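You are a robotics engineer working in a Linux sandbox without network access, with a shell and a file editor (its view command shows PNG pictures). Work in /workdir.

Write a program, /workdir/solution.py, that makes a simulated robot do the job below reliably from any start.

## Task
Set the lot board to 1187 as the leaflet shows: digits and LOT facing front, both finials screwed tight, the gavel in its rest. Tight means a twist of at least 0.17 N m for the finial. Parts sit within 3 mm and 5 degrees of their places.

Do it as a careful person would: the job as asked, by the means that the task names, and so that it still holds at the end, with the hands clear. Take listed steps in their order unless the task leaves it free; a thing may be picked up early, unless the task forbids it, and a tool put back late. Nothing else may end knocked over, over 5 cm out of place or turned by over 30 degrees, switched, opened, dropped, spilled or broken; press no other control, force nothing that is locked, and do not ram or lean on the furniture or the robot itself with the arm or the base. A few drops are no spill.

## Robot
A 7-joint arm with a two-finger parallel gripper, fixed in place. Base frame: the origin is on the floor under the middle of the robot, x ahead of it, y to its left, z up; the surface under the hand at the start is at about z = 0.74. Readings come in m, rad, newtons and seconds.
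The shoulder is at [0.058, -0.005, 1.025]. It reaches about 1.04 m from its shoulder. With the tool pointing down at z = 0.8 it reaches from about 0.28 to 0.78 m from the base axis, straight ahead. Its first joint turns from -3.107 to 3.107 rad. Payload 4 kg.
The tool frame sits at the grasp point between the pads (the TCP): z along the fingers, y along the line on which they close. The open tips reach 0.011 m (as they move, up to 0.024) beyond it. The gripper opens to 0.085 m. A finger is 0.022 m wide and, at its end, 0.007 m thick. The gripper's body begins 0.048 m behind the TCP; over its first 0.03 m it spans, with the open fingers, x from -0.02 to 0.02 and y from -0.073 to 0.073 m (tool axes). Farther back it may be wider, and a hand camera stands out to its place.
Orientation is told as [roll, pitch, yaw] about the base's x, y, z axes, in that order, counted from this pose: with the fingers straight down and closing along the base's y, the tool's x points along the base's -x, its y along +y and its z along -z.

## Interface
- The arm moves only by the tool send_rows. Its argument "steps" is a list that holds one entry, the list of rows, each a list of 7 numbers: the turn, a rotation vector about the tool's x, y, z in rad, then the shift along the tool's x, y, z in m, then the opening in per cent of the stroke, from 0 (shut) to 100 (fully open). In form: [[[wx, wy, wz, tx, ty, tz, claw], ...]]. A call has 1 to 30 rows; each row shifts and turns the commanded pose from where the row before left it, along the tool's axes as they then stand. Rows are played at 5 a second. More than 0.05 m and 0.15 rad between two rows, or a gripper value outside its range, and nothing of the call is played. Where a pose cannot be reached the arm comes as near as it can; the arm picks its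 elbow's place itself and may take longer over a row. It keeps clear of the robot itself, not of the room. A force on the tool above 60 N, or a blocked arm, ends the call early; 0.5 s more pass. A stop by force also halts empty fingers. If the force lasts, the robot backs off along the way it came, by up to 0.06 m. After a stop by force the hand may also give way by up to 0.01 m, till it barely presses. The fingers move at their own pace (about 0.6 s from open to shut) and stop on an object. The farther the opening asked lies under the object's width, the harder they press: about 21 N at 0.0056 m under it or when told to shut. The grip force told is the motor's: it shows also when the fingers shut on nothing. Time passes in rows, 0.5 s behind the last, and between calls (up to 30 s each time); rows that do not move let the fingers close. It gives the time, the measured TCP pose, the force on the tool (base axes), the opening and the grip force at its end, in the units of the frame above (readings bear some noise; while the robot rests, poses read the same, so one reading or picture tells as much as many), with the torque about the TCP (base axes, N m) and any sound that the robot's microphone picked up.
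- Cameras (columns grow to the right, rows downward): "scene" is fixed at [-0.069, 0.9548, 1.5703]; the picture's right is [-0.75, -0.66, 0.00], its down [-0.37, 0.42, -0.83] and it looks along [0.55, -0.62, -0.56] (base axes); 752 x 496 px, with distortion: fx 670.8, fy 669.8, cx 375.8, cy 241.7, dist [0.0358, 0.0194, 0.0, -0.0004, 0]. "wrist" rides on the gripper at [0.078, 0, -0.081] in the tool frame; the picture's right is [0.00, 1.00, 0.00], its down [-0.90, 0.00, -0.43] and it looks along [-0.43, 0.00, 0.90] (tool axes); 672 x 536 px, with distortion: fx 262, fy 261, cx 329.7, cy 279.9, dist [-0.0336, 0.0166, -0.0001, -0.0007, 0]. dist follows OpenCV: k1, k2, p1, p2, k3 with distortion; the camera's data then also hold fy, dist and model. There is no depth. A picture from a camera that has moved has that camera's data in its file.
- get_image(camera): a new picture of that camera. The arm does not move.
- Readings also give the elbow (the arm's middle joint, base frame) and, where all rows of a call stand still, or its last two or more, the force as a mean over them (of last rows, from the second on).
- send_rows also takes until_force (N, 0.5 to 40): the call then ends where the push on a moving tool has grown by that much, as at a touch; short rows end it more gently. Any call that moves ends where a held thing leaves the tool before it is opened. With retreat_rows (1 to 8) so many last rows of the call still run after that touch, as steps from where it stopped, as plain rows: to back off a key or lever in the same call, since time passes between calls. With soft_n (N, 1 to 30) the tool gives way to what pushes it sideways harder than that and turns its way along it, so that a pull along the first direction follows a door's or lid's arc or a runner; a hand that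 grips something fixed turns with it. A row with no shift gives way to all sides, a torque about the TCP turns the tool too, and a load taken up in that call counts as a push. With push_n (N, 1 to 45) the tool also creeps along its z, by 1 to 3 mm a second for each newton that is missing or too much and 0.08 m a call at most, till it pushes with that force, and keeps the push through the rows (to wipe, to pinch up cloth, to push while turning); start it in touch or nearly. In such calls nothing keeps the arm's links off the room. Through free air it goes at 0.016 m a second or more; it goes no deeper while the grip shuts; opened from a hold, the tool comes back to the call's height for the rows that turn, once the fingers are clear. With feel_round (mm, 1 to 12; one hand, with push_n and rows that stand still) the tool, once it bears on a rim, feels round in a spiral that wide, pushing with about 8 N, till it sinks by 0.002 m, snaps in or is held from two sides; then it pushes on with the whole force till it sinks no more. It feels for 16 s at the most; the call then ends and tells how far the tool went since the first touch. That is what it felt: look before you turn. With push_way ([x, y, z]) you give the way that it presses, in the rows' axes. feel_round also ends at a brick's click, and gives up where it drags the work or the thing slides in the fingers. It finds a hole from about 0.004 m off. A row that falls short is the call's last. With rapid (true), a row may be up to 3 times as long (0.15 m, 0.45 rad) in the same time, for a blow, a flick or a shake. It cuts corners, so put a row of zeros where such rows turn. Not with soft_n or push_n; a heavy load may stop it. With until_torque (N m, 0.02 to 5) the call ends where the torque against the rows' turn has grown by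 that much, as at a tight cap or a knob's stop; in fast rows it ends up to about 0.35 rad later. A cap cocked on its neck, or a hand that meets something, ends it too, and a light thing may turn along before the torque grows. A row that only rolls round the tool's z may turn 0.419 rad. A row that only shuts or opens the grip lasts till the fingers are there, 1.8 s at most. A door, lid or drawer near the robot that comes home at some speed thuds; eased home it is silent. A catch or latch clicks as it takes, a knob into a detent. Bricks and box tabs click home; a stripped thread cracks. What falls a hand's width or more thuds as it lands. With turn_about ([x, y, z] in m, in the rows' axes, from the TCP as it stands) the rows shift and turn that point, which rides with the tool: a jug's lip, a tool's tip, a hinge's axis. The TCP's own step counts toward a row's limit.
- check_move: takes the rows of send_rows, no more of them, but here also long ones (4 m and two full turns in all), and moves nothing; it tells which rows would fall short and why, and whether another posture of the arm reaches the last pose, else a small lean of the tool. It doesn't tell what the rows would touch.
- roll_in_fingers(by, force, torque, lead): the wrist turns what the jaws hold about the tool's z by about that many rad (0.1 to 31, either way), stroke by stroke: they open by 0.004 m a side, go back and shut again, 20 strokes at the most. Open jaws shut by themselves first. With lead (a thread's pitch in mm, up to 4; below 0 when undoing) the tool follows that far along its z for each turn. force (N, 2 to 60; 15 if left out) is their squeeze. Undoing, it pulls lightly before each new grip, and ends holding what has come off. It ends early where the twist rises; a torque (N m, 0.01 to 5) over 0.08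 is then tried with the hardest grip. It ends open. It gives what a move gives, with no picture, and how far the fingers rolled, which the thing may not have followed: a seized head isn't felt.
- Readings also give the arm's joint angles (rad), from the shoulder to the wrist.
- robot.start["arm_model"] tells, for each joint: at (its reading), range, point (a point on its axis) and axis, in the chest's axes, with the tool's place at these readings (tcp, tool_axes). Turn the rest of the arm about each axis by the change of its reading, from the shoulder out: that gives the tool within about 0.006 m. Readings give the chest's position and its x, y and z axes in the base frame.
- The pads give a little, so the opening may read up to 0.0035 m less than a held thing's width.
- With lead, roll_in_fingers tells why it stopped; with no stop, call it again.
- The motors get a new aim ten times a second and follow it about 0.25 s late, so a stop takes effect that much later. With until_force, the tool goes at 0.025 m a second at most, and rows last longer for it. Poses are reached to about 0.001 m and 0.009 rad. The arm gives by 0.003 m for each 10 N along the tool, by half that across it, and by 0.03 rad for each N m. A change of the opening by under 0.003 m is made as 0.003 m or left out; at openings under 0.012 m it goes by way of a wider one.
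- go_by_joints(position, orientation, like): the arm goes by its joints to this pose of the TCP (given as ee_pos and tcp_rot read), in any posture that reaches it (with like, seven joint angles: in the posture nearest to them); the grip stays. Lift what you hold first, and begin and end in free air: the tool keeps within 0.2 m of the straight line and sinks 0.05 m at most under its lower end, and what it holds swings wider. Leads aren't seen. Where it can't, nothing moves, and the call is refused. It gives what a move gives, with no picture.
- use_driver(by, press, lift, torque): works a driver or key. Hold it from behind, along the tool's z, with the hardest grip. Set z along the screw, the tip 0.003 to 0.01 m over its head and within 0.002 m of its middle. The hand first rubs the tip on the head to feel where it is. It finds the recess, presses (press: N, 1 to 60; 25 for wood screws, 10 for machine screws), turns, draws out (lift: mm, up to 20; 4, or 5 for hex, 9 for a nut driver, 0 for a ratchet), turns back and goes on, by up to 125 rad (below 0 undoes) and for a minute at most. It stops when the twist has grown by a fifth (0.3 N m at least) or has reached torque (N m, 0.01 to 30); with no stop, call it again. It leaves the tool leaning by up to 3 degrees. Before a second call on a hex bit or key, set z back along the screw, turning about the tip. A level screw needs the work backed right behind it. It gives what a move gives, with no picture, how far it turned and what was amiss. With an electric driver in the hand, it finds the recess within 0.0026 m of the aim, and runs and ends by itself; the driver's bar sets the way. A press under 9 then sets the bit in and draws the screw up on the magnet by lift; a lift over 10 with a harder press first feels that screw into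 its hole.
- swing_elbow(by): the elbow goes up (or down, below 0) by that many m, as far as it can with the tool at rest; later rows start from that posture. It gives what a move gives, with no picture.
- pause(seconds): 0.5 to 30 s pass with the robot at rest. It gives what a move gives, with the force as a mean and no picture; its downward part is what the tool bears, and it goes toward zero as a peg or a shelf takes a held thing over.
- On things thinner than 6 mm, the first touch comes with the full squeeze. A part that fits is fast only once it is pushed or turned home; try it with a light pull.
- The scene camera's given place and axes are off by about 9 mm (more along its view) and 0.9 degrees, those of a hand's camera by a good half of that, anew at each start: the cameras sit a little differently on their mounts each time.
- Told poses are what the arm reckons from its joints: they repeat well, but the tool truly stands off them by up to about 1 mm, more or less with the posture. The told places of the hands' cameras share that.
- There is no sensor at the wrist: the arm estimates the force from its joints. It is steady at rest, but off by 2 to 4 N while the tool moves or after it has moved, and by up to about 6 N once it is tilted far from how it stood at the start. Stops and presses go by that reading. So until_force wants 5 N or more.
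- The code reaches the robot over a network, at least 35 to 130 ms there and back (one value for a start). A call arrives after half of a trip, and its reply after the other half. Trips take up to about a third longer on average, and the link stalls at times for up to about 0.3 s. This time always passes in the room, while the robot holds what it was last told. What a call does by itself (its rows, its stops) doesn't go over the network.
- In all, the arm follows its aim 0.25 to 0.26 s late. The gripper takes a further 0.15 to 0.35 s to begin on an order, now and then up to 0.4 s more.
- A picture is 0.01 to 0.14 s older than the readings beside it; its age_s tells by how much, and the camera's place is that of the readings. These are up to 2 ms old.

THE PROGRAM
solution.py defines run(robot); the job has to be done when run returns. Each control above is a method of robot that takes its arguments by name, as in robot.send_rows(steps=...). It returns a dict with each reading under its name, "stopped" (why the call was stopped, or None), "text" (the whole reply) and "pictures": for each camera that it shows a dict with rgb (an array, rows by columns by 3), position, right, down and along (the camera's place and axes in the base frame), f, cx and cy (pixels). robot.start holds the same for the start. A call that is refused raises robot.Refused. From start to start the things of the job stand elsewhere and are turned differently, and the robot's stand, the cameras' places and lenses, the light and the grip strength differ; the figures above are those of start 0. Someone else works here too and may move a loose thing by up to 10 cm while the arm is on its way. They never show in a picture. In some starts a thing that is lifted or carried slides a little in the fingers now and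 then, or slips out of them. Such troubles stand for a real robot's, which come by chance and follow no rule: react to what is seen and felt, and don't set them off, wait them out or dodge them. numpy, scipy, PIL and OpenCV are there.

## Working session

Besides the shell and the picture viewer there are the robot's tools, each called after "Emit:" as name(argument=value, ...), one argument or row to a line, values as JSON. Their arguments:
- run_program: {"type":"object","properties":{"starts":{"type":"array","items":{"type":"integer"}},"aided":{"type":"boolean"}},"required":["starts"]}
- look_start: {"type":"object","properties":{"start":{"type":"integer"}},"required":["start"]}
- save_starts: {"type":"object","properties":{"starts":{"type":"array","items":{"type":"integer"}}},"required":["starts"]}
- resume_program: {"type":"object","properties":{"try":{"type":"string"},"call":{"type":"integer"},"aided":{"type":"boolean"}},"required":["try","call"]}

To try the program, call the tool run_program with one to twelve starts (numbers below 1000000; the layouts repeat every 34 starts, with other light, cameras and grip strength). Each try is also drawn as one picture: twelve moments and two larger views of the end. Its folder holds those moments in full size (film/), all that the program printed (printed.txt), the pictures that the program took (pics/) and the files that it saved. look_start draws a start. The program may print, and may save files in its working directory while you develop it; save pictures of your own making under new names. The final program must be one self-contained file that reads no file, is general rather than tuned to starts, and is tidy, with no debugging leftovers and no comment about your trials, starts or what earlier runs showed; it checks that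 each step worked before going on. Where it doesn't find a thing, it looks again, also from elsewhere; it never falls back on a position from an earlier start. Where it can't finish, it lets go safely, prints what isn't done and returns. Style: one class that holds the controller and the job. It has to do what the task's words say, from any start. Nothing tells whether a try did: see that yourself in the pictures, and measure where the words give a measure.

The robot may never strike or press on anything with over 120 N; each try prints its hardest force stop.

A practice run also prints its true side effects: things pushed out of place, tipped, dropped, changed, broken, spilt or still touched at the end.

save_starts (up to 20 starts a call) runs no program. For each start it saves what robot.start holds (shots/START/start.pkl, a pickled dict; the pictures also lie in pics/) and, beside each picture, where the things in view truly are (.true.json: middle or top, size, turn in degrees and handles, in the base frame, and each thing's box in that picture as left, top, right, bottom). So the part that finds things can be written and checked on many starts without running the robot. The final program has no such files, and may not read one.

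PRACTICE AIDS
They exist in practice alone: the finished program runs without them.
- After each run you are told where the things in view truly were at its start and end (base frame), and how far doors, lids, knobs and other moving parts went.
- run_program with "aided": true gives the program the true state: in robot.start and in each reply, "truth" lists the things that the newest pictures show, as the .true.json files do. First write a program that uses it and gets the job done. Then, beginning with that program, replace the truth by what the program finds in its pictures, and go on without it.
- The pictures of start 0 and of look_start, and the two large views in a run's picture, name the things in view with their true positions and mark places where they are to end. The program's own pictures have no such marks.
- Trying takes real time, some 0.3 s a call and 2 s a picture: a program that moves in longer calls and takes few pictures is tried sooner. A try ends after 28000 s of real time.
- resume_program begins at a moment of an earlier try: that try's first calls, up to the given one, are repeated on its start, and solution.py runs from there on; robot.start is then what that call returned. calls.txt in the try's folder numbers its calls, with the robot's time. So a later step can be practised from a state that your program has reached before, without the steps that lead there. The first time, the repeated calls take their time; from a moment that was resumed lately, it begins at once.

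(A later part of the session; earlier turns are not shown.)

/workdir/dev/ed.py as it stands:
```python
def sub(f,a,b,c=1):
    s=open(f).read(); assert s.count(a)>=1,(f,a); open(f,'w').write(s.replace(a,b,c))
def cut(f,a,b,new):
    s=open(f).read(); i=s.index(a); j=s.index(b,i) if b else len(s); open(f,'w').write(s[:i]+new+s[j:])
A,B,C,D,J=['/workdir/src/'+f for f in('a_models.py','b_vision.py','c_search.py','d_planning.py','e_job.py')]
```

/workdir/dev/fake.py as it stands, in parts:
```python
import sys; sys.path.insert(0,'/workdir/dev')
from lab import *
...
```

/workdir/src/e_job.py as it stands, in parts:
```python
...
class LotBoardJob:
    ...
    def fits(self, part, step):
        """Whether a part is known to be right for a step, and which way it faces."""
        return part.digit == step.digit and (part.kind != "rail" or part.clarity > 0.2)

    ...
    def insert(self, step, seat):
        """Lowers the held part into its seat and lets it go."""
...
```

Emit:
run_program(
  starts=[0,1,4,10,21,22,6,8,19,28],
  aided=true,
)

```text
start 0: the program ran to its end; ended at 313 s after 183 calls; force stops 0; side effects: none; picture: runs/011_start0/film.png
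truly, at the start (base frame, m): number one tile middle [0.542, 0.421, 0.783], turned -97.0 degrees; number one tile middle [0.664, 0.376, 0.783], turned -88.0 degrees; number eight tile middle [0.659, 0.499, 0.783], turned -88.0 degrees; number seven tile middle [0.549, 0.482, 0.783], turned -97.0 degrees; header rail middle [0.746, -0.05, 0.755], turned -87.0 degrees; gavel middle [0.492, -0.179, 0.753], turned -88.0 degrees; finial middle [0.683, -0.019, 0.756], turned -76.0 degrees; finial middle [0.667, -0.108, 0.756], turned -105.0 degrees; lot board middle [0.58, 0.15, 0.808], turned -90.0 degrees; number four tile middle [0.534, 0.359, 0.783], turned -97.0 degrees; tile holder middle [0.542, 0.421, 0.751], turned -97.0 degrees
truly, at the end (base frame, m): number one tile middle [0.62, 0.229, 0.799], turned -90.0 degrees; number one tile middle [0.62, 0.176, 0.799], turned -90.0 degrees; number eight tile middle [0.62, 0.124, 0.799], turned -90.0 degrees; number seven tile middle [0.62, 0.072, 0.799], turned -90.0 degrees; header rail middle [0.746, -0.05, 0.755], turned -87.0 degrees; gavel middle [0.492, -0.179, 0.753], turned -88.0 degrees; finial middle [0.683, -0.019, 0.756], turned -76.0 degrees; finial middle [0.667, -0.108, 0.756], turned -105.0 degrees; leaflet middle [0.9, 0.035, 0.873], turned -91.0 degrees; lot board middle [0.58, 0.15, 0.808], turned -90.0 degrees; number four tile middle [0.534, 0.359, 0.783], turned -97.0 degrees
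Done: tile 1 of 1187.
Setback: the tile is not where it was.
Setback: the tile is not where it was.
Done: tile 2 of 1187.
Done: tile 3 of 1187.
Done: tile 4 of 1187.
e "solution.py", line 1133, in plan
    plan = self.find_plan(part, step, gaps)
  File "solution.py", line 1147, in find_plan
    for other, seat in seats * self.fits(part, step):
                       ~~~~~~^~~~~~~~~~~~~~~~~~~~~~~
TypeError: can't multiply sequence by non-int of type 'numpy.bool'

start 1: the program ran to its end; ended at 239 s after 141 calls; force stops 0; side effects: none; picture: runs/011_start1/film.png
truly, at the start (base frame, m): number one tile middle [0.397, 0.313, 0.783], turned -61.0 degrees; number one tile middle [0.708, 0.181, 0.783], turned -102.0 degrees; number eight tile middle [0.734, 0.302, 0.783], turned -102.0 degrees; number seven tile middle [0.367, 0.367, 0.783], turned -61.0 degrees; header rail middle [0.638, -0.252, 0.755], turned -84.0 degrees; gavel middle [0.474, -0.268, 0.753], turned -48.0 degrees; finial middle [0.75, -0.178, 0.752], turned 180.0 degrees; finial middle [0.725, -0.236, 0.756], turned -109.0 degrees; lot board middle [0.58, 0.05, 0.808], turned -90.0 degrees
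truly, at the end (base frame, m): number one tile middle [0.62, 0.076, 0.799], turned -90.0 degrees; number one tile middle [0.62, 0.129, 0.799], turned -90.0 degrees; number eight tile middle [0.62, 0.024, 0.799], turned -90.0 degrees; number seven tile middle [0.62, -0.028, 0.799], turned -90.0 degrees; header rail middle [0.638, -0.252, 0.755], turned -84.0 degrees; gavel middle [0.474, -0.268, 0.753], turned -48.0 degrees; finial middle [0.75, -0.178, 0.752], turned 180.0 degrees; finial middle [0.725, -0.236, 0.756], turned -109.0 degrees; leaflet middle [0.899, -0.049, 0.873], turned -88.0 degrees; lot board middle [0.58, 0.05, 0.808], turned -90.0 degrees
Done: tile 1 of 1187.
Done: tile 2 of 1187.
Done: tile 3 of 1187.
Done: tile 4 of 1187.
e "solution.py", line 1133, in plan
    plan = self.find_plan(part, step, gaps)
  File "solution.py", line 1147, in find_plan
    for other, seat in seats * self.fits(part, step):
                       ~~~~~~^~~~~~~~~~~~~~~~~~~~~~~
TypeError: can't multiply sequence by non-int of type 'numpy.bool'

start 4: the program ran to its end; ended at 245 s after 164 calls; force stops 0; side effects: none; picture: runs/011_start4/film.png
truly, at the start (base frame, m): number one tile middle [0.478, 0.327, 0.783], turned -101.0 degrees; number one tile middle [0.614, 0.346, 0.783], turned -84.0 degrees; number eight tile middle [0.6, 0.469, 0.783], turned -84.0 degrees; number seven tile middle [0.49, 0.388, 0.783], turned -101.0 degrees; header rail middle [0.444, 0.084, 0.755], turned 121.0 degrees; gavel middle [0.529, -0.174, 0.753], turned -59.0 degrees; finial middle [0.757, -0.092, 0.756], turned -54.0 degrees; finial middle [0.766, -0.154, 0.752], turned 50.0 degrees; number four tile middle [0.467, 0.266, 0.783], turned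 -101.0 degrees; tile holder middle [0.478, 0.327, 0.751], turned -101.0 degrees; number three tile middle [0.607, 0.407, 0.783], turned -84.0 degrees; lot board middle [0.63, 0.1, 0.808], turned -90.0 degrees; tile holder middle [0.607, 0.407, 0.751], turned -84.0 degrees
truly, at the end (base frame, m): number one tile middle [0.67, 0.178, 0.799], turned -90.0 degrees; number one tile middle [0.67, 0.125, 0.799], turned -90.0 degrees; number eight tile middle [0.67, 0.074, 0.799], turned -90.0 degrees; number seven tile middle [0.67, 0.021, 0.799], turned -90.0 degrees; header rail middle [0.444, 0.084, 0.755], turned 121.0 degrees; gavel middle [0.529, -0.174, 0.753], turned -59.0 degrees; finial middle [0.757, -0.092, 0.756], turned -54.0 degrees; finial middle [0.766, -0.154, 0.752], turned 50.0 degrees; lot board middle [0.63, 0.1, 0.808], turned -90.0 degrees; tile holder middle [0.478, 0.327, 0.751], turned -101.0 degrees
Done: tile 1 of 1187.
Done: tile 2 of 1187.
Done: tile 3 of 1187.
Done: tile 4 of 1187.
e "solution.py", line 1133, in plan
    plan = self.find_plan(part, step, gaps)
  File "solution.py", line 1147, in find_plan
    for other, seat in seats * self.fits(part, step):
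                       ~~~~~~^~~~~~~~~~~~~~~~~~~~~~~
TypeError: can't multiply sequence by non-int of type 'numpy.bool'

start 10: the program ran to its end; ended at 385 s after 219 calls; force stops 0; side effects: none; picture: runs/011_start10/film.png
truly, at the start (base frame, m): number one tile middle [0.422, 0.281, 0.783], turned -82.0 degrees; number one tile middle [0.666, 0.315, 0.783], turned -98.0 degrees; number eight tile middle [0.683, 0.438, 0.783], turned -98.0 degrees; number seven tile middle [0.414, 0.343, 0.783], turned -82.0 degrees; header rail middle [0.64, -0.203, 0.755], turned -90.0 degrees; gavel middle [0.538, -0.185, 0.753], turned -97.0 degrees; finial middle [0.695, -0.086, 0.756], turned -76.0 degrees; finial middle [0.699, -0.157, 0.756], turned -83.0 degrees; lot board middle [0.58, 0.1, 0.808], turned -90.0 degrees; leaflet middle [0.856, 0.017, 0.873], turned -81.0 degrees; number four tile middle [0.431, 0.22, 0.783], turned -82.0 degrees
truly, at the end (base frame, m): number one tile middle [0.62, 0.179, 0.799], turned -90.0 degrees; number one tile middle [0.62, 0.127, 0.799], turned -90.0 degrees; number eight tile middle [0.62, 0.075, 0.799], turned -90.0 degrees; number seven tile middle [0.448, -0.008, 0.775], turned -27.0 degrees; header rail middle [0.64, -0.203, 0.755], turned -90.0 degrees; gavel middle [0.538, -0.185, 0.753], turned -97.0 degrees; finial middle [0.695, -0.086, 0.756], turned -76.0 degrees; finial middle [0.699, -0.157, 0.756], turned -83.0 degrees; number four tile middle [0.431, 0.22, 0.783], turned -82.0 degrees; lot board middle [0.58, 0.1, 0.808], turned -90.0 degrees; tile holder middle [0.423, 0.281, 0.751], turned -82.0 degrees
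Done: tile 1 of 1187.
Done: tile 2 of 1187.
Done: tile 3 of 1187.
Setback: the part slipped out of the fingers.
Setback: the part slipped out of the fingers.
Setback: the part slipped out of the fingers.
Setback: the tile 4 of 1187 is not to be seen.
Not done: tile 4 of 1187.
Not done: header rail.
Not done: left finial.
Not done: right finial.
Not done: gavel.

start 21: the program ran to its end; ended at 221 s after 127 calls; force stops 0; side effects: none; picture: runs/011_start21/film.png
truly, at the start (base frame, m): number one tile middle [0.477, 0.264, 0.783], turned -97.0 degrees; number one tile middle [0.626, 0.246, 0.783], turned -89.0 degrees; number eight tile middle [0.625, 0.37, 0.783], turned -89.0 degrees; number seven tile middle [0.485, 0.325, 0.783], turned -97.0 degrees; header rail middle [0.689, -0.252, 0.755], turned -87.0 degrees; gavel middle [0.577, -0.28, 0.753], turned -71.0 degrees; finial middle [0.803, -0.181, 0.756], turned -79.0 degrees; finial middle [0.765, -0.127, 0.752], turned 82.0 degrees; number four tile middle [0.469, 0.202, 0.783], turned -97.0 degrees; tile holder middle [0.477, 0.264, 0.751], turned -97.0 degrees; number three tile middle [0.625, 0.308, 0.783], turned -89.0 degrees; tile holder middle [0.625, 0.308, 0.751], turned -89.0 degrees; lot board middle [0.63, 0.05, 0.808], turned -90.0 degrees
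truly, at the end (base frame, m): number one tile middle [0.67, 0.128, 0.799], turned -90.0 degrees; number one tile middle [0.67, 0.076, 0.799], turned -90.0 degrees; number eight tile middle [0.67, 0.024, 0.799], turned -90.0 degrees; number seven tile middle [0.67, -0.028, 0.799], turned -90.0 degrees; header rail middle [0.689, -0.252, 0.755], turned -87.0 degrees; gavel middle [0.577, -0.28, 0.753], turned -71.0 degrees; finial middle [0.803, -0.181, 0.756], turned -79.0 degrees; finial middle [0.765, -0.127, 0.752], turned 82.0 degrees; lot board middle [0.63, 0.05, 0.808], turned -90.0 degrees
Done: tile 1 of 1187.
Done: tile 2 of 1187.
Done: tile 3 of 1187.
Done: tile 4 of 1187.
e "solution.py", line 1133, in plan
    plan = self.find_plan(part, step, gaps)
  File "solution.py", line 1147, in find_plan
    for other, seat in seats * self.fits(part, step):
                       ~~~~~~^~~~~~~~~~~~~~~~~~~~~~~
TypeError: can't multiply sequence by non-int of type 'numpy.bool'

start 22: the program ran to its end; ended at 223 s after 129 calls; force stops 0; side effects: none; picture: runs/011_start22/film.png
truly, at the start (base frame, m): number one tile middle [0.481, 0.472, 0.783], turned -62.0 degrees; number one tile middle [0.602, 0.398, 0.783], turned -96.0 degrees; number eight tile middle [0.614, 0.521, 0.783], turned -96.0 degrees; number seven tile middle [0.451, 0.527, 0.783], turned -62.0 degrees; header rail middle [0.68, -0.115, 0.755], turned -90.0 degrees; gavel middle [0.552, -0.14, 0.753], turned -109.0 degrees; finial middle [0.729, 0.022, 0.752], turned 5.0 degrees; finial middle [0.73, -0.043, 0.752], turned 153.0 degrees; lot board middle [0.63, 0.2, 0.808], turned -90.0 degrees; number four tile middle [0.51, 0.418, 0.783], turned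 -62.0 degrees; number three tile middle [0.608, 0.459, 0.783], turned -96.0 degrees; tile holder middle [0.481, 0.472, 0.751], turned -62.0 degrees
truly, at the end (base frame, m): number one tile middle [0.67, 0.278, 0.799], turned -90.0 degrees; number one tile middle [0.67, 0.227, 0.799], turned -90.0 degrees; number eight tile middle [0.669, 0.175, 0.799], turned -90.0 degrees; number seven tile middle [0.67, 0.122, 0.799], turned -90.0 degrees; header rail middle [0.68, -0.115, 0.755], turned -90.0 degrees; gavel middle [0.552, -0.14, 0.753], turned -109.0 degrees; finial middle [0.729, 0.022, 0.752], turned 5.0 degrees; finial middle [0.73, -0.043, 0.752], turned 153.0 degrees; leaflet middle [0.909, 0.091, 0.873], turned -103.0 degrees; lot board middle [0.63, 0.2, 0.808], turned -90.0 degrees
Done: tile 1 of 1187.
Done: tile 2 of 1187.
Done: tile 3 of 1187.
Done: tile 4 of 1187.
e "solution.py", line 1133, in plan
    plan = self.find_plan(part, step, gaps)
  File "solution.py", line 1147, in find_plan
    for other, seat in seats * self.fits(part, step):
                       ~~~~~~^~~~~~~~~~~~~~~~~~~~~~~
TypeError: can't multiply sequence by non-int of type 'numpy.bool'

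start 6: the program ran to its end; ended at 226 s after 131 calls; force stops 0; side effects: none; picture: runs/011_start6/film.png
truly, at the start (base frame, m): number one tile middle [0.424, 0.41, 0.783], turned -122.0 degrees; number one tile middle [0.558, 0.32, 0.783], turned -96.0 degrees; number eight tile middle [0.571, 0.443, 0.783], turned -96.0 degrees; number seven tile middle [0.457, 0.463, 0.783], turned -122.0 degrees; header rail middle [0.579, -0.256, 0.755], turned 93.0 degrees; gavel middle [0.375, -0.138, 0.753], turned -109.0 degrees; finial middle [0.682, -0.138, 0.752], turned 157.0 degrees; finial middle [0.651, -0.217, 0.756], turned -76.0 degrees; number four tile middle [0.391, 0.358, 0.783], turned -122.0 degrees; lot board middle [0.53, 0.1, 0.808], turned -90.0 degrees; number three tile middle [0.565, 0.381, 0.783], turned -96.0 degrees; tile holder middle [0.565, 0.381, 0.751], turned -96.0 degrees; leaflet middle [0.739, 0.139, 0.873], turned -86.0 degrees; tile holder middle [0.424, 0.41, 0.751], turned -122.0 degrees
truly, at the end (base frame, m): number one tile middle [0.57, 0.179, 0.799], turned -90.0 degrees; number one tile middle [0.57, 0.127, 0.799], turned -90.0 degrees; number eight tile middle [0.57, 0.075, 0.799], turned -90.0 degrees; number seven tile middle [0.57, 0.022, 0.799], turned -90.0 degrees; header rail middle [0.579, -0.256, 0.755], turned 93.0 degrees; gavel middle [0.375, -0.138, 0.753], turned -109.0 degrees; finial middle [0.682, -0.138, 0.752], turned 157.0 degrees; finial middle [0.651, -0.217, 0.756], turned -76.0 degrees; lot board middle [0.53, 0.1, 0.808], turned -90.0 degrees
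Done: tile 1 of 1187.
Done: tile 2 of 1187.
Done: tile 3 of 1187.
Done: tile 4 of 1187.
e "solution.py", line 1133, in plan
    plan = self.find_plan(part, step, gaps)
  File "solution.py", line 1147, in find_plan
    for other, seat in seats * self.fits(part, step):
                       ~~~~~~^~~~~~~~~~~~~~~~~~~~~~~
TypeError: can't multiply sequence by non-int of type 'numpy.bool'

start 8: the program ran to its end; ended at 223 s after 126 calls; force stops 0; side effects: none; picture: runs/011_start8/film.png
truly, at the start (base frame, m): number one tile middle [0.457, 0.327, 0.783], turned -79.0 degrees; number one tile middle [0.597, 0.286, 0.783], turned -117.0 degrees; number eight tile middle [0.654, 0.397, 0.783], turned -117.0 degrees; number seven tile middle [0.445, 0.388, 0.783], turned -79.0 degrees; header rail middle [0.58, -0.265, 0.755], turned -90.0 degrees; gavel middle [0.398, -0.235, 0.753], turned -60.0 degrees; finial middle [0.69, -0.191, 0.756], turned -93.0 degrees; finial middle [0.644, -0.118, 0.752], turned 41.0 degrees; number four tile middle [0.469, 0.266, 0.783], turned -79.0 degrees; lot board middle [0.53, 0.05, 0.808], turned -90.0 degrees; number three tile middle [0.625, 0.341, 0.783], turned -117.0 degrees; tile holder middle [0.457, 0.327, 0.751], turned -79.0 degrees; tile holder middle [0.625, 0.341, 0.751], turned -117.0 degrees; leaflet middle [0.827, 0.121, 0.873], turned -93.0 degrees
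truly, at the end (base frame, m): number one tile middle [0.57, 0.128, 0.799], turned -90.0 degrees; number one tile middle [0.57, 0.077, 0.799], turned -90.0 degrees; number eight tile middle [0.57, 0.024, 0.799], turned -90.0 degrees; number seven tile middle [0.57, -0.027, 0.799], turned -90.0 degrees; header rail middle [0.58, -0.265, 0.755], turned -90.0 degrees; gavel middle [0.398, -0.235, 0.753], turned -60.0 degrees; finial middle [0.69, -0.191, 0.756], turned -93.0 degrees; finial middle [0.644, -0.118, 0.752], turned 41.0 degrees; lot board middle [0.53, 0.05, 0.808], turned -90.0 degrees
Done: tile 1 of 1187.
Done: tile 2 of 1187.
Done: tile 3 of 1187.
Done: tile 4 of 1187.
e "solution.py", line 1133, in plan
    plan = self.find_plan(part, step, gaps)
  File "solution.py", line 1147, in find_plan
    for other, seat in seats * self.fits(part, step):
                       ~~~~~~^~~~~~~~~~~~~~~~~~~~~~~
TypeError: can't multiply sequence by non-int of type 'numpy.bool'

start 19: the program ran to its end; ended at 417 s after 247 calls; force stops 0; side effects: none; picture: runs/011_start19/film.png
truly, at the start (base frame, m): number one tile middle [0.593, 0.288, 0.783], turned -84.0 degrees; number one tile middle [0.677, 0.224, 0.783], turned -91.0 degrees; number eight tile middle [0.679, 0.348, 0.783], turned -91.0 degrees; number seven tile middle [0.587, 0.35, 0.783], turned -84.0 degrees; header rail middle [0.686, -0.361, 0.755], turned -95.0 degrees; gavel middle [0.542, -0.302, 0.753], turned -110.0 degrees; finial middle [0.816, -0.216, 0.752], turned -1.0 degrees; finial middle [0.742, -0.232, 0.756], turned -115.0 degrees; lot board middle [0.63, 0.0, 0.808], turned -90.0 degrees
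truly, at the end (base frame, m): number one tile middle [0.67, 0.078, 0.799], turned -90.0 degrees; number one tile middle [0.67, 0.026, 0.799], turned -90.0 degrees; number eight tile middle [0.67, -0.026, 0.799], turned -90.0 degrees; number seven tile middle [0.411, -0.008, 0.775], turned -90.0 degrees; header rail middle [0.686, -0.361, 0.755], turned -95.0 degrees; gavel middle [0.542, -0.302, 0.753], turned -110.0 degrees; finial middle [0.816, -0.216, 0.752], turned -1.0 degrees; finial middle [0.742, -0.232, 0.756], turned -115.0 degrees; number four tile middle [0.599, 0.227, 0.783], turned -84.0 degrees; lot board middle [0.63, 0.0, 0.808], turned -90.0 degrees; tile holder middle [0.593, 0.288, 0.751], turned -84.0 degrees; number three tile middle [0.678, 0.286, 0.783], turned -91.0 degrees; tile holder middle [0.678, 0.286, 0.751], turned -91.0 degrees
Done: tile 1 of 1187.
Done: tile 2 of 1187.
Done: tile 3 of 1187.
Setback: the tile 4 of 1187 won't go in.
Putting it down by touch: the tile can't be made out in the fingers.
Setback: the tile 4 of 1187 is not to be seen.
Setback: the tile 4 of 1187 is not to be seen.
Setback: the tile is not where it was.
Not done: tile 4 of 1187.
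Not done: header rail.
Not done: left finial.
Not done: right finial.
Not done: gavel.

start 28: the program ran to its end; ended at 381 s after 231 calls; force stops 0; side effects: none; picture: runs/011_start28/film.png
truly, at the start (base frame, m): number one tile middle [0.507, 0.378, 0.783], turned -84.0 degrees; number one tile middle [0.718, 0.212, 0.783], turned -87.0 degrees; number eight tile middle [0.712, 0.336, 0.783], turned -87.0 degrees; number seven tile middle [0.501, 0.44, 0.783], turned -84.0 degrees; header rail middle [0.643, 0.009, 0.755], turned 85.0 degrees; gavel middle [0.499, -0.259, 0.753], turned -64.0 degrees; finial middle [0.616, -0.168, 0.752], turned 80.0 degrees; finial middle [0.615, -0.287, 0.756], turned -111.0 degrees; number four tile middle [0.514, 0.316, 0.783], turned -84.0 degrees; tile holder middle [0.507, 0.378, 0.751], turned -84.0 degrees; lot board middle [0.53, 0.05, 0.808], turned -90.0 degrees; number three tile middle [0.715, 0.274, 0.783], turned -87.0 degrees
truly, at the end (base frame, m): number one tile middle [0.57, 0.128, 0.799], turned -90.0 degrees; number one tile middle [0.57, 0.076, 0.799], turned -90.0 degrees; number eight tile middle [0.379, 0.03, 0.763], turned -88.0 degrees; number seven tile middle [0.501, 0.44, 0.783], turned -84.0 degrees; header rail middle [0.643, 0.009, 0.755], turned 85.0 degrees; gavel middle [0.499, -0.259, 0.753], turned -64.0 degrees; finial middle [0.616, -0.168, 0.752], turned 80.0 degrees; finial middle [0.615, -0.287, 0.756], turned -111.0 degrees; lot board middle [0.53, 0.05, 0.808], turned -90.0 degrees; number four tile middle [0.514, 0.316, 0.783], turned -84.0 degrees; number three tile middle [0.715, 0.274, 0.783], turned -87.0 degrees; tile holder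 middle [0.507, 0.378, 0.751], turned -84.0 degrees
Done: tile 1 of 1187.
Done: tile 2 of 1187.
Setback: the tile 3 of 1187 won't go in.
Setback: the part slipped out of the fingers.
Setback: the tile has moved.
Setback: the tile is not where it was.
Setback: the tile has moved.
Not done: tile 3 of 1187.
Not done: tile 4 of 1187.
Not done: header rail.
Not done: left finial.
Not done: right finial.
Not done: gavel.
```

```bash
cd /workdir; python3 - <<'EOF'
import sys; sys.path.insert(0,'/workdir/dev')
from ed import *
sub(J,'for other, seat in seats * self.fits(part, step):\n                    if other is way:','for other, seat in seats:\n                    if other is way and self.fits(part, step):')
EOF
awk '/DONE.*tile 3/{f=1} f' runs/011_start10/log.txt | cut -c1-230
```

```text
DONE #110 tile 3 of 1187 t 200.0 real 374
   #111 swing_elbow out of reach, approached as far as the arm can: row 1 [-0.2, -1.0, -0.8] [0.28, -0.09, -0.07] 0.0219
      fit #115 study tile 0.50 [414.2 343.4 783.    0.   -0.    7.8] d [-0.7  0.6  0.   0.  -0.   0.2] ERR [ 0.2  0.4 -0. ] yaw -82.0 tilt 0
      fit #115 study tile 0.54 [414.5 343.5 782.4  -0.    0.2   7.7] d [ 0.3  0.  -0.6  0.   0.2 -0. ] ERR [ 0.5  0.5 -0.6] yaw -82.0 tilt 0
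  studied #115 tile 7 0.94 [414.2 343.4 783.    0.   -0.    7.8]
  plan tile 4 of 1187 grasp [ 0.  0. 31.] [ 0.  0. -1.] gap 0.018 at [ 0.41  0.34  0.81 -1.44  0.   -0.  ] to seat [ 0.62  0.02  0.83 -1.57 -0.   -0.  ]
      fit #118 pick tile 0.75 [414.8 343.3 783.    0.   -0.    7.5] d [ 0.5 -0.2  0.  -0.  -0.  -0.3] ERR [ 0.8  0.3 -0. ] yaw -82.0 tilt 0
      move #120 True [414.8 343.3 814.2] err [-0.1  0.9  0.6  0.1  2.8  1.4] [-1.0, 0.1, -0.3] 0.0281
      move #122 True [414.8 343.3 854.2] err [ 0.9  0.3 -0.4  0.1  2.8  1.4] [-1.0, -1.3, -1.0] 0.01
  picked #122 0.01 25.2
   #124 send_rows stopped in row 13: the held thing left the tool; the commanded pose is now the measured one [-0.1, -0.3, 0.3] [-0.03, -0.16, 0.2] 0.0
SETBACK #124 in move the part slipped out of the fingers
  stock #143 board None 0.0 [580.9 100.2 739.8  -0.   -0.    0.1]
  stock #143 leaflet None 0.0 [764.7  -0.4 740.   -0.   -0.    9.1]
  stock #143 tile 3 0.86 [675.4 377.  783.    0.   -0.   -7.6]
  stock #143 tile 4 0.5 [431.9 220.1 783.   -0.    0.    7.7]
  stock #143 rail None 0.43 [ 640.9 -203.5  755.     0.    -0.     0.2]
  stock #143 gavel None 0.0 [549.  -95.5 757.6   3.1  -0.2  -6.5]
  stock #143 finial None 0.0 [696.9 -87.  747.   -0.   -0.   -0.8]
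  stock #143 finial None 0.0 [ 700.2 -157.5  747.     0.    -0.    -7.8]
  stock #143 tile 7 0.66 [602.2  52.4 798.7  -0.   -0.1   1.1]
      fit #147 study tile 0.68 [601.4  52.2 798.7  -0.   -0.1   1.8] d [-0.8 -0.2  0.   0.  -0.   0.7] ERR [ 0.4  0.2 -0.3] yaw -89.0 tilt 0
      fit #147 study tile 0.79 [601.1  52.2 800.3  -0.1  -0.5   1.1] d [-0.3  0.   1.6 -0.1 -0.4 -0.7] ERR [0.1 0.2 1.3] yaw -89.0 tilt 0
  studied #147 tile 7 0.95 [601.1  52.2 800.3  -0.1  -0.5   1.1]
  plan tile 4 of 1187 grasp [ 0.  0. 35.] [ 0.  0. -1.] gap 0.018 at [ 0.6   0.05  0.84 -3.12 -0.   -0.01] to rest [ 0.38 -0.02  0.81 -1.57  0.   -0.  ]
   #149 swing_elbow out of reach, approached as far as the arm can: row 1 [0.4, -0.8, 0.3] [0.06, 0.07, 0.31] 0.0639
      fit #151 pick tile 0.39 [602.9  52.2 800.3  -0.1  -0.5   0.4] d [ 1.7 -0.  -0.  -0.   0.  -0.7] ERR [1.9 0.2 1.3] yaw -89.0 tilt 0
      move #153 True [602.6  52.3 835.6] err [-0.2 -0.6  0.5  2.2 -1.4 -1.6] [-0.9, -0.5, 0.1] 0.0639
      move #155 True [602.6  52.3 875.6] err [-0.4 -0.9  0.   2.2 -1.4 -1.6] [-1.0, -0.8, -1.6] 0.0461
  picked #155 0.0461 24.6
   #156 send_rows stopped in row 14: the held thing left the tool; the commanded pose is now the measured one [-0.2, -0.6, 0.6] [0.08, -0.17, 0.06] 0.0348
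SETBACK #156 in move the part slipped out of the fingers
  stock #175 board None 0.0 [581.3 100.3 739.8  -0.   -0.    0. ]
  stock #175 leaflet None 0.0 [764.7  -0.4 740.   -0.   -0.    9.1]
  stock #175 tile 3 0.86 [675.4 377.  783.    0.   -0.   -7.6]
  stock #175 rail None 0.43 [ 640.9 -203.5  755.     0.    -0.     0.2]
  stock #175 gavel None 0.0 [549.  -95.5 757.6   3.1  -0.2  -6.5]
  stock #175 finial None 0.0 [696.9 -87.  747.   -0.   -0.   -0.8]
  stock #175 finial None 0.0 [ 700.2 -157.5  747.     0.    -0.    -7.8]
  stock #175 tile 7 0.7 [383.6 -19.2 775.   -0.    0.   86.9]
  stock #175 tile None 0.24 [ 431.9  220.4  783.     0.     0.  -172.4]
      fit #179 study tile 0.51 [383.3 -19.6 775.   -0.   -0.   87.3] d [-0.4  0.2 -0.  -0.  -0.   0.4] ERR [ 1.3 -0.6 -0. ] yaw -2.0 tilt 0
      fit #179 study tile 0.51 [383.2 -20.3 774.6  -1.    0.9  87.7] d [-0.7  0.1 -0.4 -0.1  1.2  0.4] ERR [ 1.2 -1.3 -0.4] yaw -2.0 tilt 0
  studied #179 tile 7 0.86 [383.3 -19.6 775.   -0.   -0.   87.3]
  plan tile 4 of 1187 grasp [ 0.  0. 31.] [ 0.  0. -1.] gap 0.018 at [ 0.38 -0.02  0.81 -3.19 -0.   -0.  ] to seat [ 0.62  0.02  0.83 -4.71 -0.   -0.  ]
      fit #182 pick tile 0.57 [382.9 -19.  775.   -0.   -0.   86.6] d [ 0.6  0.5 -0.  -0.   0.  -0.6] ERR [ 0.9  0.  -0. ] yaw -2.0 tilt 0
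      move #184 True [382.9 -19.  806.2] err [-0.3 -1.1  0.2  5.9 -2.1 -1.9] [0.1, -0.8, 0.6] 0.0281
      move #186 True [382.9 -19.  846.2] err [-0.3 -0.7  0.1  5.9 -2.1 -1.9] [0.6, 0.3, -1.1] 0.01
  picked #186 0.01 25.2
   #188 send_rows stopped in row 6: the held thing left the tool; the commanded pose is now the measured one [-0.3, -1.3, -0.2] [0.22, -0.15, -0.06] 0.0
SETBACK #188 in move the part slipped out of the fingers
   #190 go_by_joints  [-0.7, -1.6, -0.4] [0.25, -0.15, -0.01] 0.0
  stock #209 board None 0.0 [581.1  99.9 739.8  -0.   -0.   -0. ]
  stock #209 leaflet None 0.0 [764.7  -0.4 740.   -0.   -0.    9.1]
  stock #209 tile 3 0.86 [675.4 377.  783.    0.   -0.   -7.6]
  stock #209 rail None 0.43 [ 640.9 -203.5  755.     0.    -0.     0.2]
  stock #209 gavel None 0.0 [549.  -95.5 757.6   3.1  -0.2  -6.5]
  stock #209 finial None 0.0 [696.9 -87.  747.   -0.   -0.   -0.8]
  stock #209 finial None 0.0 [ 700.2 -157.5  747.     0.    -0.    -7.8]
  stock #209 tile None 0.24 [ 431.9  220.4  783.     0.     0.  -172.4]
      fit #213 study tile 0.68 [ 431.8  220.2  783.    -0.     0.  -172.3] d [ 0.1  0.2 -0.  -0.  -0.   0. ] ERR [ 0.8  0.2 -0. ] yaw -82.0 tilt 0
      fit #213 study tile 0.68 [ 431.8  220.2  782.7   -0.4   -0.  -172.3] d [-0.  -0.  -0.3 -0.  -0.2  0. ] ERR [ 0.8  0.2 -0.3] yaw -82.0 tilt 0
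  studied #213 tile 4 0.94 [431.8 220.2 783.    0.    0.    7.7]
      fit #217 study tile 0.73 [674.5 377.1 783.   -0.   -0.   -7.5] d [-0.9  0.  -0.  -0.  -0.   0.1] ERR [ 0.5  0.1 -0. ] yaw -98.0 tilt 0
      fit #217 study tile 0.73 [674.7 377.1 782.6   0.   -0.1  -7.3] d [ 0.2  0.  -0.4  0.  -0.1  0.2] ERR [ 0.7  0.1 -0.4] yaw -98.0 tilt 0
  studied #217 tile 3 0.95 [674.5 377.1 783.   -0.   -0.   -7.5]
SETBACK #217 in choose the tile 4 of 1187 is not to be seen
   #219 go_by_joints  [0.5, -1.3, -0.8] [0.29, 0.03, 0.11] 0.0848
```

```bash
cd /workdir; awk '/DONE.*tile 3/{f=1} f' runs/011_start19/log.txt | cut -c1-230
```

```text
DONE #100 tile 3 of 1187 t 188.4 real 369
      fit #104 study tile 0.46 [585.3 351.5 783.    0.   -0.    6.1] d [-0.2  0.1 -0.   0.  -0.   0.2] ERR [-0.7  1.5 -0. ] yaw -84.0 tilt 0
      fit #104 study tile 0.48 [585.5 351.6 782.5  -0.    0.3   6. ] d [ 0.2  0.  -0.5 -0.   0.3 -0.1] ERR [-0.5  1.6 -0.5] yaw -84.0 tilt 0
  studied #104 tile 7 0.95 [585.3 351.5 783.    0.   -0.    6.1]
  plan tile 4 of 1187 grasp [ 0.  0. 31.] [ 0.  0. -1.] gap 0.018 at [ 0.59  0.35  0.81 -1.46  0.   -0.  ] to seat [ 0.67 -0.08  0.83 -1.57  0.    0.  ]
      fit #107 pick tile 0.70 [585.3 351.3 783.    0.   -0.    5.5] d [-0.  -0.3  0.  -0.   0.  -0.6] ERR [-0.7  1.3 -0. ] yaw -84.0 tilt 0
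      move #109 True [585.3 351.3 814.2] err [ 1.2 -0.6  0.  -0.6 -1.6 -4.2] [-0.4, -0.3, 0.7] 0.0276
      move #111 True [585.3 351.3 854.2] err [ 1.1 -0.6 -0.3 -0.6  0.4 -4. ] [-0.6, -0.2, -0.4] 0.0099
  picked #111 0.0099 39.4
      fit #115 measure_grip tile 0.79 [669.2 -77.6 864.2  -0.4   0.    0.1] d [-0.3  0.1  0.2 -0.4  0.   0.1] ERR [0.2 0.4 0.2] yaw -90.0 tilt 0
      fit #115 measure_grip tile 0.78 [669.2 -77.7 864.1  -0.3   0.    0.1] d [-0.3 -0.   5.  -0.4  0.   0.1] ERR [0.2 0.3 0.1] yaw -90.0 tilt 0
      fit #115 refit_board board 0.61 [629.1   0.9 739.9   0.    0.    0.1] d [-0.2 -0.2 -0.3  0.  -0.  -0. ] ERR [-0.9  0.9 -0.1] yaw -90.0 tilt 0
      move #116 True [669.5 -76.4 874.1] err [ 0.5 -1.2 -0.4 -0.9 -1.4 -4.7] [-1.7, -1.0, 0.4] 0.0099
      fit #117 measure_grip tile 0.69 [669.8 -76.8 843.2  -0.1  -0.3   0.1] d [-0.1  0.4  0.5  0.   0.   0. ] ERR [-0.2  1.2  0.2] yaw -90.0 tilt 0
      fit #117 measure_grip tile 0.68 [669.9 -77.2 842.8  -0.2  -0.3   0.1] d [-0.  -0.   5.2 -0.1  0.   0. ] ERR [-0.1  0.8 -0.2] yaw -90.0 tilt 0
   #118 send_rows stopped in row 9: the force on the tool changed by as much as was asked; the commanded pose now lies on the row's line, as far along as the tool got [-0.7, -0.2, 1.4] [-0.06, -0.27, 0.01] 0.0099
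      move #118 False [669.5 -76.4 830.1] err [ 0.6 -0.6 34.4 -0.9 -1.4 -4.7] [-0.7, -0.2, 1.4] 0.0099
      fit #120 measure_grip tile 0.80 [669.6 -76.4 861.   -0.2  -0.3   0.1] d [-0.  -0.2 -0.3 -0.1  0.   0. ] ERR [-0.4  0.6  0. ] yaw -90.0 tilt 0
      fit #120 measure_grip tile 0.80 [669.6 -76.5 860.8  -0.1  -0.3   0.1] d [-0.  -0.3  4.6 -0.1  0.  -0. ] ERR [-0.4  0.5 -0.2] yaw -90.0 tilt 0
      fit #120 refit_board board 0.61 [629.3   1.2 739.9   0.    0.    0.1] d [ 0.1  0.3 -0.   0.   0.   0. ] ERR [-0.7  1.2 -0.1] yaw -90.0 tilt 0
      move #121 True [670.  -77.4 874.4] err [-0.7 -0.4  0.7  3.1  6.1  0.4] [-0.4, -0.8, -0.4] 0.0099
      fit #122 measure_grip tile 0.79 [669.  -76.4 844.9   0.7   0.    0.2] d [-0.1  0.7  0.5  0.5 -0.   0. ] ERR [-0.   1.6  0.9] yaw -90.0 tilt 1
      fit #122 measure_grip tile 0.72 [669.  -76.8 844.5   0.6   0.    0.2] d [-0.   0.3  5.2  0.3 -0.   0. ] ERR [-0.   1.2  0.5] yaw -90.0 tilt 1
      move #123 True [670.4 -77.3 872.5] err [-0.1  0.1  0.5  5.1  5.9  3.7] [-0.6, -0.5, -0.4] 0.0099
      fit #124 measure_grip tile 0.77 [669.7 -75.2 843.2   0.4   0.2   0.2] d [-0.   0.7  0.6  0.4 -0.   0. ] ERR [-0.3  2.8  1.2] yaw -90.0 tilt 0
      fit #124 measure_grip tile 0.77 [669.7 -75.5 843.    0.3   0.2   0.2] d [-0.1  0.5  5.4  0.2 -0.   0. ] ERR [-0.3  2.5  1. ] yaw -90.0 tilt 0
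      move #125 True [670.  -78.6 872.2] err [-0.3  0.1  0.9 -1.3  4.9  3.4] [-0.8, -1.0, 0.9] 0.0099
      fit #126 measure_grip tile 0.77 [669.3 -76.6 843.7   0.3  -0.   -0.3] d [-0.   0.5  0.4  0.3  0.   0. ] ERR [-0.7  2.4  1.7] yaw -90.0 tilt 0
      fit #126 measure_grip tile 0.77 [669.3 -76.8 843.6   0.2  -0.   -0.3] d [-0.   0.3  5.2  0.3  0.   0. ] ERR [-0.7  2.2  1.6] yaw -90.0 tilt 0
   #127 send_rows stopped in row 8: the force on the tool changed by as much as was asked; the commanded pose now lies on the row's line, as far along as the tool got [-0.6, 0.2, 1.3] [-0.03, -0.25, 0.06] 0.0099
      move #127 False [670.  -78.6 828.2] err [ 0.2  0.9 36.8  0.7  9.9  0.3] [-0.6, 0.2, 1.3] 0.0099
      fit #129 measure_grip tile 0.43 [669.4 -51.  856.5   1.3   0.   -0.1] d [-0.1 -0.7 -1.6  1.4  0.   0. ] ERR [-0.6 28.  -5.5] yaw -90.0 tilt 1
      fit #129 measure_grip tile 0.43 [669.4 -51.5 853.7   1.9   0.   -0.1] d [-0.1 -1.2  1.6  2.   0.   0. ] ERR [-0.6 27.5 -8.3] yaw -90.0 tilt 1
      fit #129 refit_board board 0.59 [629.1   0.9 739.9   0.    0.    0.1] d [-0.2 -0.3 -0.1  0.   0.  -0. ] ERR [-0.9  0.9 -0.1] yaw -90.0 tilt 0
      move #130 True [670.  -78.7 872.3] err [ -0.5  -0.6  -0.4  -3.3 -10.3   5. ] [-1.0, 0.6, 1.4] 0.0099
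      fit #131 measure_grip tile 0.78 [669.1 -76.9 843.    0.    0.1  -0.2] d [ 0.   0.2  0.4 -0.1 -0.  -0. ] ERR [-0.9  3.1  2. ] yaw -90.0 tilt 1
      fit #131 measure_grip tile 0.77 [669.1 -77.  842.9   0.    0.1  -0.2] d [-0.   0.1  5.3 -0.1 -0.  -0. ] ERR [-0.9  3.   1.9] yaw -90.0 tilt 1
   #132 send_rows stopped in row 9: the force on the tool changed by as much as was asked; the commanded pose now lies on the row's line, as far along as the tool got [-1.5, 2.4, 1.6] [0.24, -0.47, 0.05] 0.0099
      move #132 False [670.  -78.7 828.3] err [-0.1  0.7 37.2  1.7 -1.3 -3.1] [-1.5, 2.4, 1.6] 0.0099
      fit #134 measure_grip tile 0.45 [669.1 -52.2 855.1   1.2   0.1  -0. ] d [-0.  -0.9  1.8  1.1  0.   0. ] ERR [-0.9 27.8 -7.9] yaw -90.0 tilt 1
      fit #134 refit_board board 0.56 [629.1   1.  739.9   0.    0.    0.1] d [ 0.   0.   0.1  0.  -0.   0. ] ERR [-0.9  1.  -0.1] yaw -90.0 tilt 0
   #135 send_rows stopped in row 4: the force on the tool changed by as much as was asked; the commanded pose now lies on the row's line, as far along as the tool got [-0.5, 1.7, -0.7] [0.08, -0.31, -0.04] 0.0099
      move #135 False [ 670.  -102.   881.9] err [-0.7 16.6  7.4 -2.6  9.2  6.1] [-0.5, 1.7, -0.7] 0.0099
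   #137 send_rows stopped in row 3: the force on the tool changed by as much as was asked; the commanded pose now lies on the row's line, as far along as the tool got [-1.5, 2.7, -0.7] [0.02, -0.3, -0.08] 0.0099
      move #137 False [ 669.8 -104.   888.1] err [ 0.  18.5  1.3  1.8 11.6  2.4] [-1.5, 2.7, -0.7] 0.0099
      fit #138 measure_grip tile 0.47 [668.9 -68.6 842.1  -2.2   0.1   0.2] d [-0.1  1.3 -2.1 -2.7 -0.   0. ] ERR [ -1.1  18.4 -16.9] yaw -90.0 tilt 1
      fit #138 measure_grip tile 0.41 [669.  -69.1 838.6  -1.2   0.1   0.2] d [-0.   0.8 -0.7 -1.7  0.   0. ] ERR [ -1.   17.9 -20.4] yaw -90.0 tilt 1
      move #139 True [669.9 -95.7 889.5] err [-0.5  7.6  0.9  3.5  4.3 -3.8] [-2.2, 9.7, 0.7] 0.0099
      fit #140 measure_grip tile 0.42 [669.  -69.  844.3  -0.   -0.2   0.3] d [-0.   0.2  0.5 -0.2 -0.   0. ] ERR [ -1.   19.  -15.7] yaw -90.0 tilt 2
      fit #140 measure_grip tile 0.44 [669.  -69.5 840.4   0.9  -0.2   0.3] d [-0.  -0.4  1.7  0.6 -0.   0. ] ERR [ -1.   18.5 -19.6] yaw -90.0 tilt 2
      fit #140 measure_grip tile 0.43 [669.  -70.  839.8   0.5  -0.2   0.3] d [-0.  -0.8  7.   0.3  0.   0. ] ERR [ -1.   18.  -20.2] yaw -90.0 tilt 2
      move #141 True [669.6 -96.2 889.1] err [ 0.4  6.8  1.9  8.7 14.9  2.6] [-3.0, 16.0, 1.8] 0.0099
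   #142 send_rows stopped in row 5: the force on the tool changed by as much as was asked; the commanded pose now lies on the row's line, as far along as the tool got [-1.5, 1.3, -0.4] [0.3, -0.21, 0.06] 0.0099
      move #142 False [670.  -89.4 847. ] err [ 0.2  0.4 42.6 -1.   0.  -2. ] [-1.5, 1.3, -0.4] 0.0099
      fit #144 measure_grip tile 0.42 [669.9 -69.6 874.3   0.   -0.    0.5] d [ 0.   0.2  2.1 -0.7  0.  -0. ] ERR [ -1.1  18.4 -12.7] yaw -90.0 tilt 3
      fit #144 refit_board board 0.60 [629.    0.8 740.1   0.    0.    0.1] d [-0.  -0.1  0.1 -0.   0.   0. ] ERR [-1.   0.8  0.1] yaw -90.0 tilt 0
   #145 send_rows stopped in row 5: the force on the tool changed by as much as was asked; the commanded pose now lies on the row's line, as far along as the tool got [-2.0, -0.5, 0.4] [0.15, -0.24, 0.0] 0.0099
      move #145 False [669.3 -96.6 886.4] err [ 0.   2.9 15.4  2.1 -2.6 -0.2] [-2.0, -0.5, 0.4] 0.0099
      fit #146 measure_grip tile 0.41 [668.7 -61.8 851.3   0.5   0.1   0.1] d [ 0.   0.  -2.3  0.5  0.  -0. ] ERR [ -0.3  31.2 -19.7] yaw -90.0 tilt 3
      fit #146 measure_grip tile 0.40 [668.7 -62.3 847.    0.8   0.1   0.1] d [ 0.  -0.5 -0.5  0.7  0.  -0. ] ERR [ -0.3  30.7 -24. ] yaw -90.0 tilt 3
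   #147 send_rows stopped in row 2: the force on the tool changed by as much as was asked; the commanded pose now lies on the row's line, as far along as the tool got [-1.1, 0.2, 0.7] [0.04, -0.19, 0.0] 0.0099
      move #147 False [669.7 -97.1 886.6] err [ 0.3  3.3 15.2  1.3  1.8  2.2] [-1.1, 0.2, 0.7] 0.0099
      fit #148 measure_grip tile 0.41 [669.1 -73.6 858.1   0.1   0.    0.2] d [ 0.  -0.  -0.2  0.   0.  -0. ] ERR [ -0.9  19.4 -12.9] yaw -90.0 tilt 3
      fit #148 measure_grip tile 0.42 [669.1 -61.8 851.3   0.4   0.    0.2] d [-0.  -0.2 -2.5  0.4 -0.   0. ] ERR [ -0.9  31.2 -19.7] yaw -90.0 tilt 3
      fit #148 measure_grip tile 0.42 [669.1 -62.1 847.    0.9   0.    0.2] d [-0.  -0.5 -0.7  0.9 -0.   0. ] ERR [ -0.9  30.9 -24. ] yaw -90.0 tilt 3
   #149 send_rows stopped in row 2: the force on the tool changed by as much as was asked; the commanded pose now lies on the row's line, as far along as the tool got [-1.9, 0.3, 0.8] [-0.02, -0.24, -0.01] 0.0099
      move #149 False [669.9 -97.3 886.8] err [ 0.1  3.4 14.9  1.9 -0.7  0.7] [-1.9, 0.3, 0.8] 0.0099
      fit #150 measure_grip tile 0.41 [669.1 -73.7 858.4  -0.    0.1   0.2] d [ 0.   0.   0.2 -0.1  0.  -0. ] ERR [ -0.9  19.3 -12.6] yaw -90.0 tilt 3
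      fit #150 measure_grip tile 0.42 [669.1 -61.8 851.3   0.4   0.1   0.2] d [-0.  -0.1 -2.3  0.3 -0.   0. ] ERR [ -0.9  31.2 -19.7] yaw -90.0 tilt 3
      fit #150 measure_grip tile 0.41 [669.1 -62.2 847.    0.8   0.1   0.2] d [-0.  -0.5 -0.6  0.8 -0.   0. ] ERR [ -0.9  30.8 -24. ] yaw -90.0 tilt 3
   #151 send_rows stopped in row 2: the force on the tool changed by as much as was asked; the commanded pose now lies on the row's line, as far along as the tool got [-2.0, 0.2, 1.1] [0.02, -0.21, 0.05] 0.0099
      move #151 False [669.9 -97.4 886.4] err [ 0.1  3.7 15.4  1.5  1.4  1.8] [-2.0, 0.2, 1.1] 0.0099
   #152 send_rows stopped in row 5: the force on the tool changed by as much as was asked; the commanded pose now lies on the row's line, as far along as the tool got [-1.8, 0.2, 1.2] [0.0, -0.23, 0.05] 0.0099
      move #152 False [670.  -93.7 857.8] err [ 0.   0.2 43.9 -2.  -5.  -2.1] [-1.8, 0.2, 1.2] 0.0099
SETBACK #153 in insert the tile 4 of 1187 won't go in
SETBACK #156 in measure_grip the tile can't be made out in the fingers
      move #157 True [410.4   0.  830.5] err [-0.3  1.  -0.1  2.6  0.8 -0.6] [-1.3, -1.2, -0.2] 0.0099
      move #158 True [410.4   0.  818. ] err [ 0.5  1.  -0.5  2.6  0.8 -1.6] [-1.2, -0.6, 0.3] 0.0099
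  stock #179 board None 0.0 [629.1   1.4 740.1   0.    0.    0.1]
  stock #179 leaflet None 0.0 [792.1 138.  740.   -0.   -0.   -9.8]
  stock #179 tile 4 0.79 [598.1 228.1 783.    0.    0.    5.9]
  stock #179 tile 3 0.76 [676.8 287.8 783.    0.   -0.   -0.7]
  stock #179 rail None 0.42 [ 685.9 -360.6  755.     0.    -0.    -4.4]
  stock #179 gavel None 0.0 [ 571.4 -215.6  757.6    3.1   -0.5  -19.1]
  stock #179 finial None 0.0 [ 824.5 -214.8  751.9   69.1  -69.6  -69.6]
  stock #179 finial None 0.0 [ 741.2 -231.1  747.     0.    -0.     1.1]
   #182 swing_elbow out of reach, approached as far as the arm can: row 1 [-1.3, 0.6, 0.4] [-0.04, -0.33, 0.11] 0.0853
      fit #184 study tile 0.67 [676.6 287.4 783.    0.   -0.   -0.8] d [-0.2 -0.4  0.   0.  -0.  -0. ] ERR [-1.4  1.4  0. ] yaw -91.0 tilt 0
      fit #184 study tile 0.68 [676.6 287.3 783.2   0.1  -0.   -0.8] d [-0.  -0.   0.2  0.1 -0.  -0. ] ERR [-1.4  1.3  0.2] yaw -91.0 tilt 0
  studied #184 tile 3 0.93 [676.6 287.4 783.    0.   -0.   -0.8]
   #185 swing_elbow out of reach, approached as far as the arm can: row 1 [-1.3, -0.9, 1.0] [0.24, -0.31, -0.01] 0.0853
      fit #191 study tile 0.67 [598.4 227.8 783.   -0.    0.    6. ] d [ 0.3 -0.3 -0.  -0.   0.   0.1] ERR [-0.6  0.8 -0. ] yaw -84.0 tilt 0
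      fit #191 study tile 0.67 [598.1 227.7 782.9  -0.2   0.5   6. ] d [-0.3 -0.  -0.1 -0.1  0.5 -0. ] ERR [-0.9  0.7 -0.1] yaw -84.0 tilt 0
  studied #191 tile 4 0.94 [598.4 227.8 783.   -0.    0.    6. ]
SETBACK #191 in choose the tile 4 of 1187 is not to be seen
  stock #209 board None 0.0 [629.1   1.5 740.1   0.    0.    0.1]
  stock #209 leaflet None 0.0 [792.1 138.  740.   -0.   -0.   -9.8]
  stock #209 tile 4 0.94 [598.4 227.8 783.   -0.    0.    6. ]
  stock #209 tile 3 0.93 [676.6 287.4 783.    0.   -0.   -0.8]
  stock #209 rail None 0.42 [ 685.9 -360.6  755.     0.    -0.    -4.4]
  stock #209 gavel None 0.0 [ 571.4 -215.6  757.6    3.1   -0.5  -19.1]
  stock #209 finial None 0.0 [ 824.5 -214.8  751.9   69.1  -69.6  -69.6]
  stock #209 finial None 0.0 [ 741.2 -231.1  747.     0.    -0.     1.1]
   #212 swing_elbow out of reach, approached as far as the arm can: row 1 [-0.5, -0.3, 0.7] [0.22, -0.2, 0.03] 0.0853
      fit #214 study tile 0.69 [676.7 287.3 783.    0.   -0.   -0.8] d [ 0.1 -0.  -0.   0.  -0.  -0.1] ERR [-1.3  1.3 -0. ] yaw -91.0 tilt 0
      fit #214 study tile 0.68 [676.8 287.4 782.9   0.1  -0.1  -0.8] d [ 0.1  0.1 -0.1  0.1 -0.1  0.1] ERR [-1.2  1.4 -0.1] yaw -91.0 tilt 0
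  studied #214 tile 3 0.96 [676.7 287.3 783.    0.   -0.   -0.8]
   #215 swing_elbow out of reach, approached as far as the arm can: row 1 [-1.5, 0.1, 1.9] [0.04, -0.29, -0.07] 0.0853
      fit #221 study tile 0.67 [598.4 227.9 783.   -0.    0.    6.1] d [ 0.   0.1 -0.  -0.   0.   0.1] ERR [-0.6  0.9 -0. ] yaw -84.0 tilt 0
      fit #221 study tile 0.67 [598.3 227.9 782.8  -0.1   0.2   6. ] d [-0.1 -0.  -0.2 -0.1  0.3 -0.1] ERR [-0.7  0.9 -0.2] yaw -84.0 tilt 0
  studied #221 tile 4 0.95 [598.4 227.9 783.   -0.    0.    6.1]
SETBACK #221 in choose the tile 4 of 1187 is not to be seen
   #223 go_by_joints  [-1.3, -1.6, 0.1] [0.34, -0.35, 0.07] 0.0853
  stock #241 board None 0.0 [629.3   1.5 740.1   0.    0.    0. ]
  stock #241 leaflet None 0.0 [792.1 138.  740.   -0.   -0.   -9.8]
  stock #241 tile 4 0.95 [598.4 227.9 783.   -0.    0.    6.1]
  stock #241 tile 3 0.96 [676.7 287.3 783.    0.   -0.   -0.8]
  stock #241 rail None 0.42 [ 685.9 -360.6  755.     0.    -0.    -4.4]
  stock #241 gavel None 0.0 [ 571.4 -215.6  757.6    3.1   -0.5  -19.1]
  stock #241 finial None 0.0 [ 824.5 -214.8  751.9   69.1  -69.6  -69.6]
  stock #241 finial None 0.0 [ 741.2 -231.1  747.     0.    -0.     1.1]
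  stock #241 tile None 0.1 [598.8 617.5 744.5  66.7  72.7 -72.4]
      fit #245 study tile 0.18 [602.2 618.2 744.5  67.2  72.4 -72.8] d [-0.3  3.4 -0.7  0.7  0.1 -0. ] ERR [-75.8 332.2 -38.5] yaw -91.0 tilt 0
      fit #245 study tile 0.25 [601.2 617.5 740.5  65.9  74.6 -74.3] d [ 4.1 -0.7  0.7 -0.3  0.2 -2.5] ERR [-76.8 331.5 -42.5] yaw -91.0 tilt 0
SETBACK #245 in study the tile is not where it was
   #247 go_by_joints  [-1.5, 0.2, 1.2] [0.11, -0.34, -0.08] 0.0853
```

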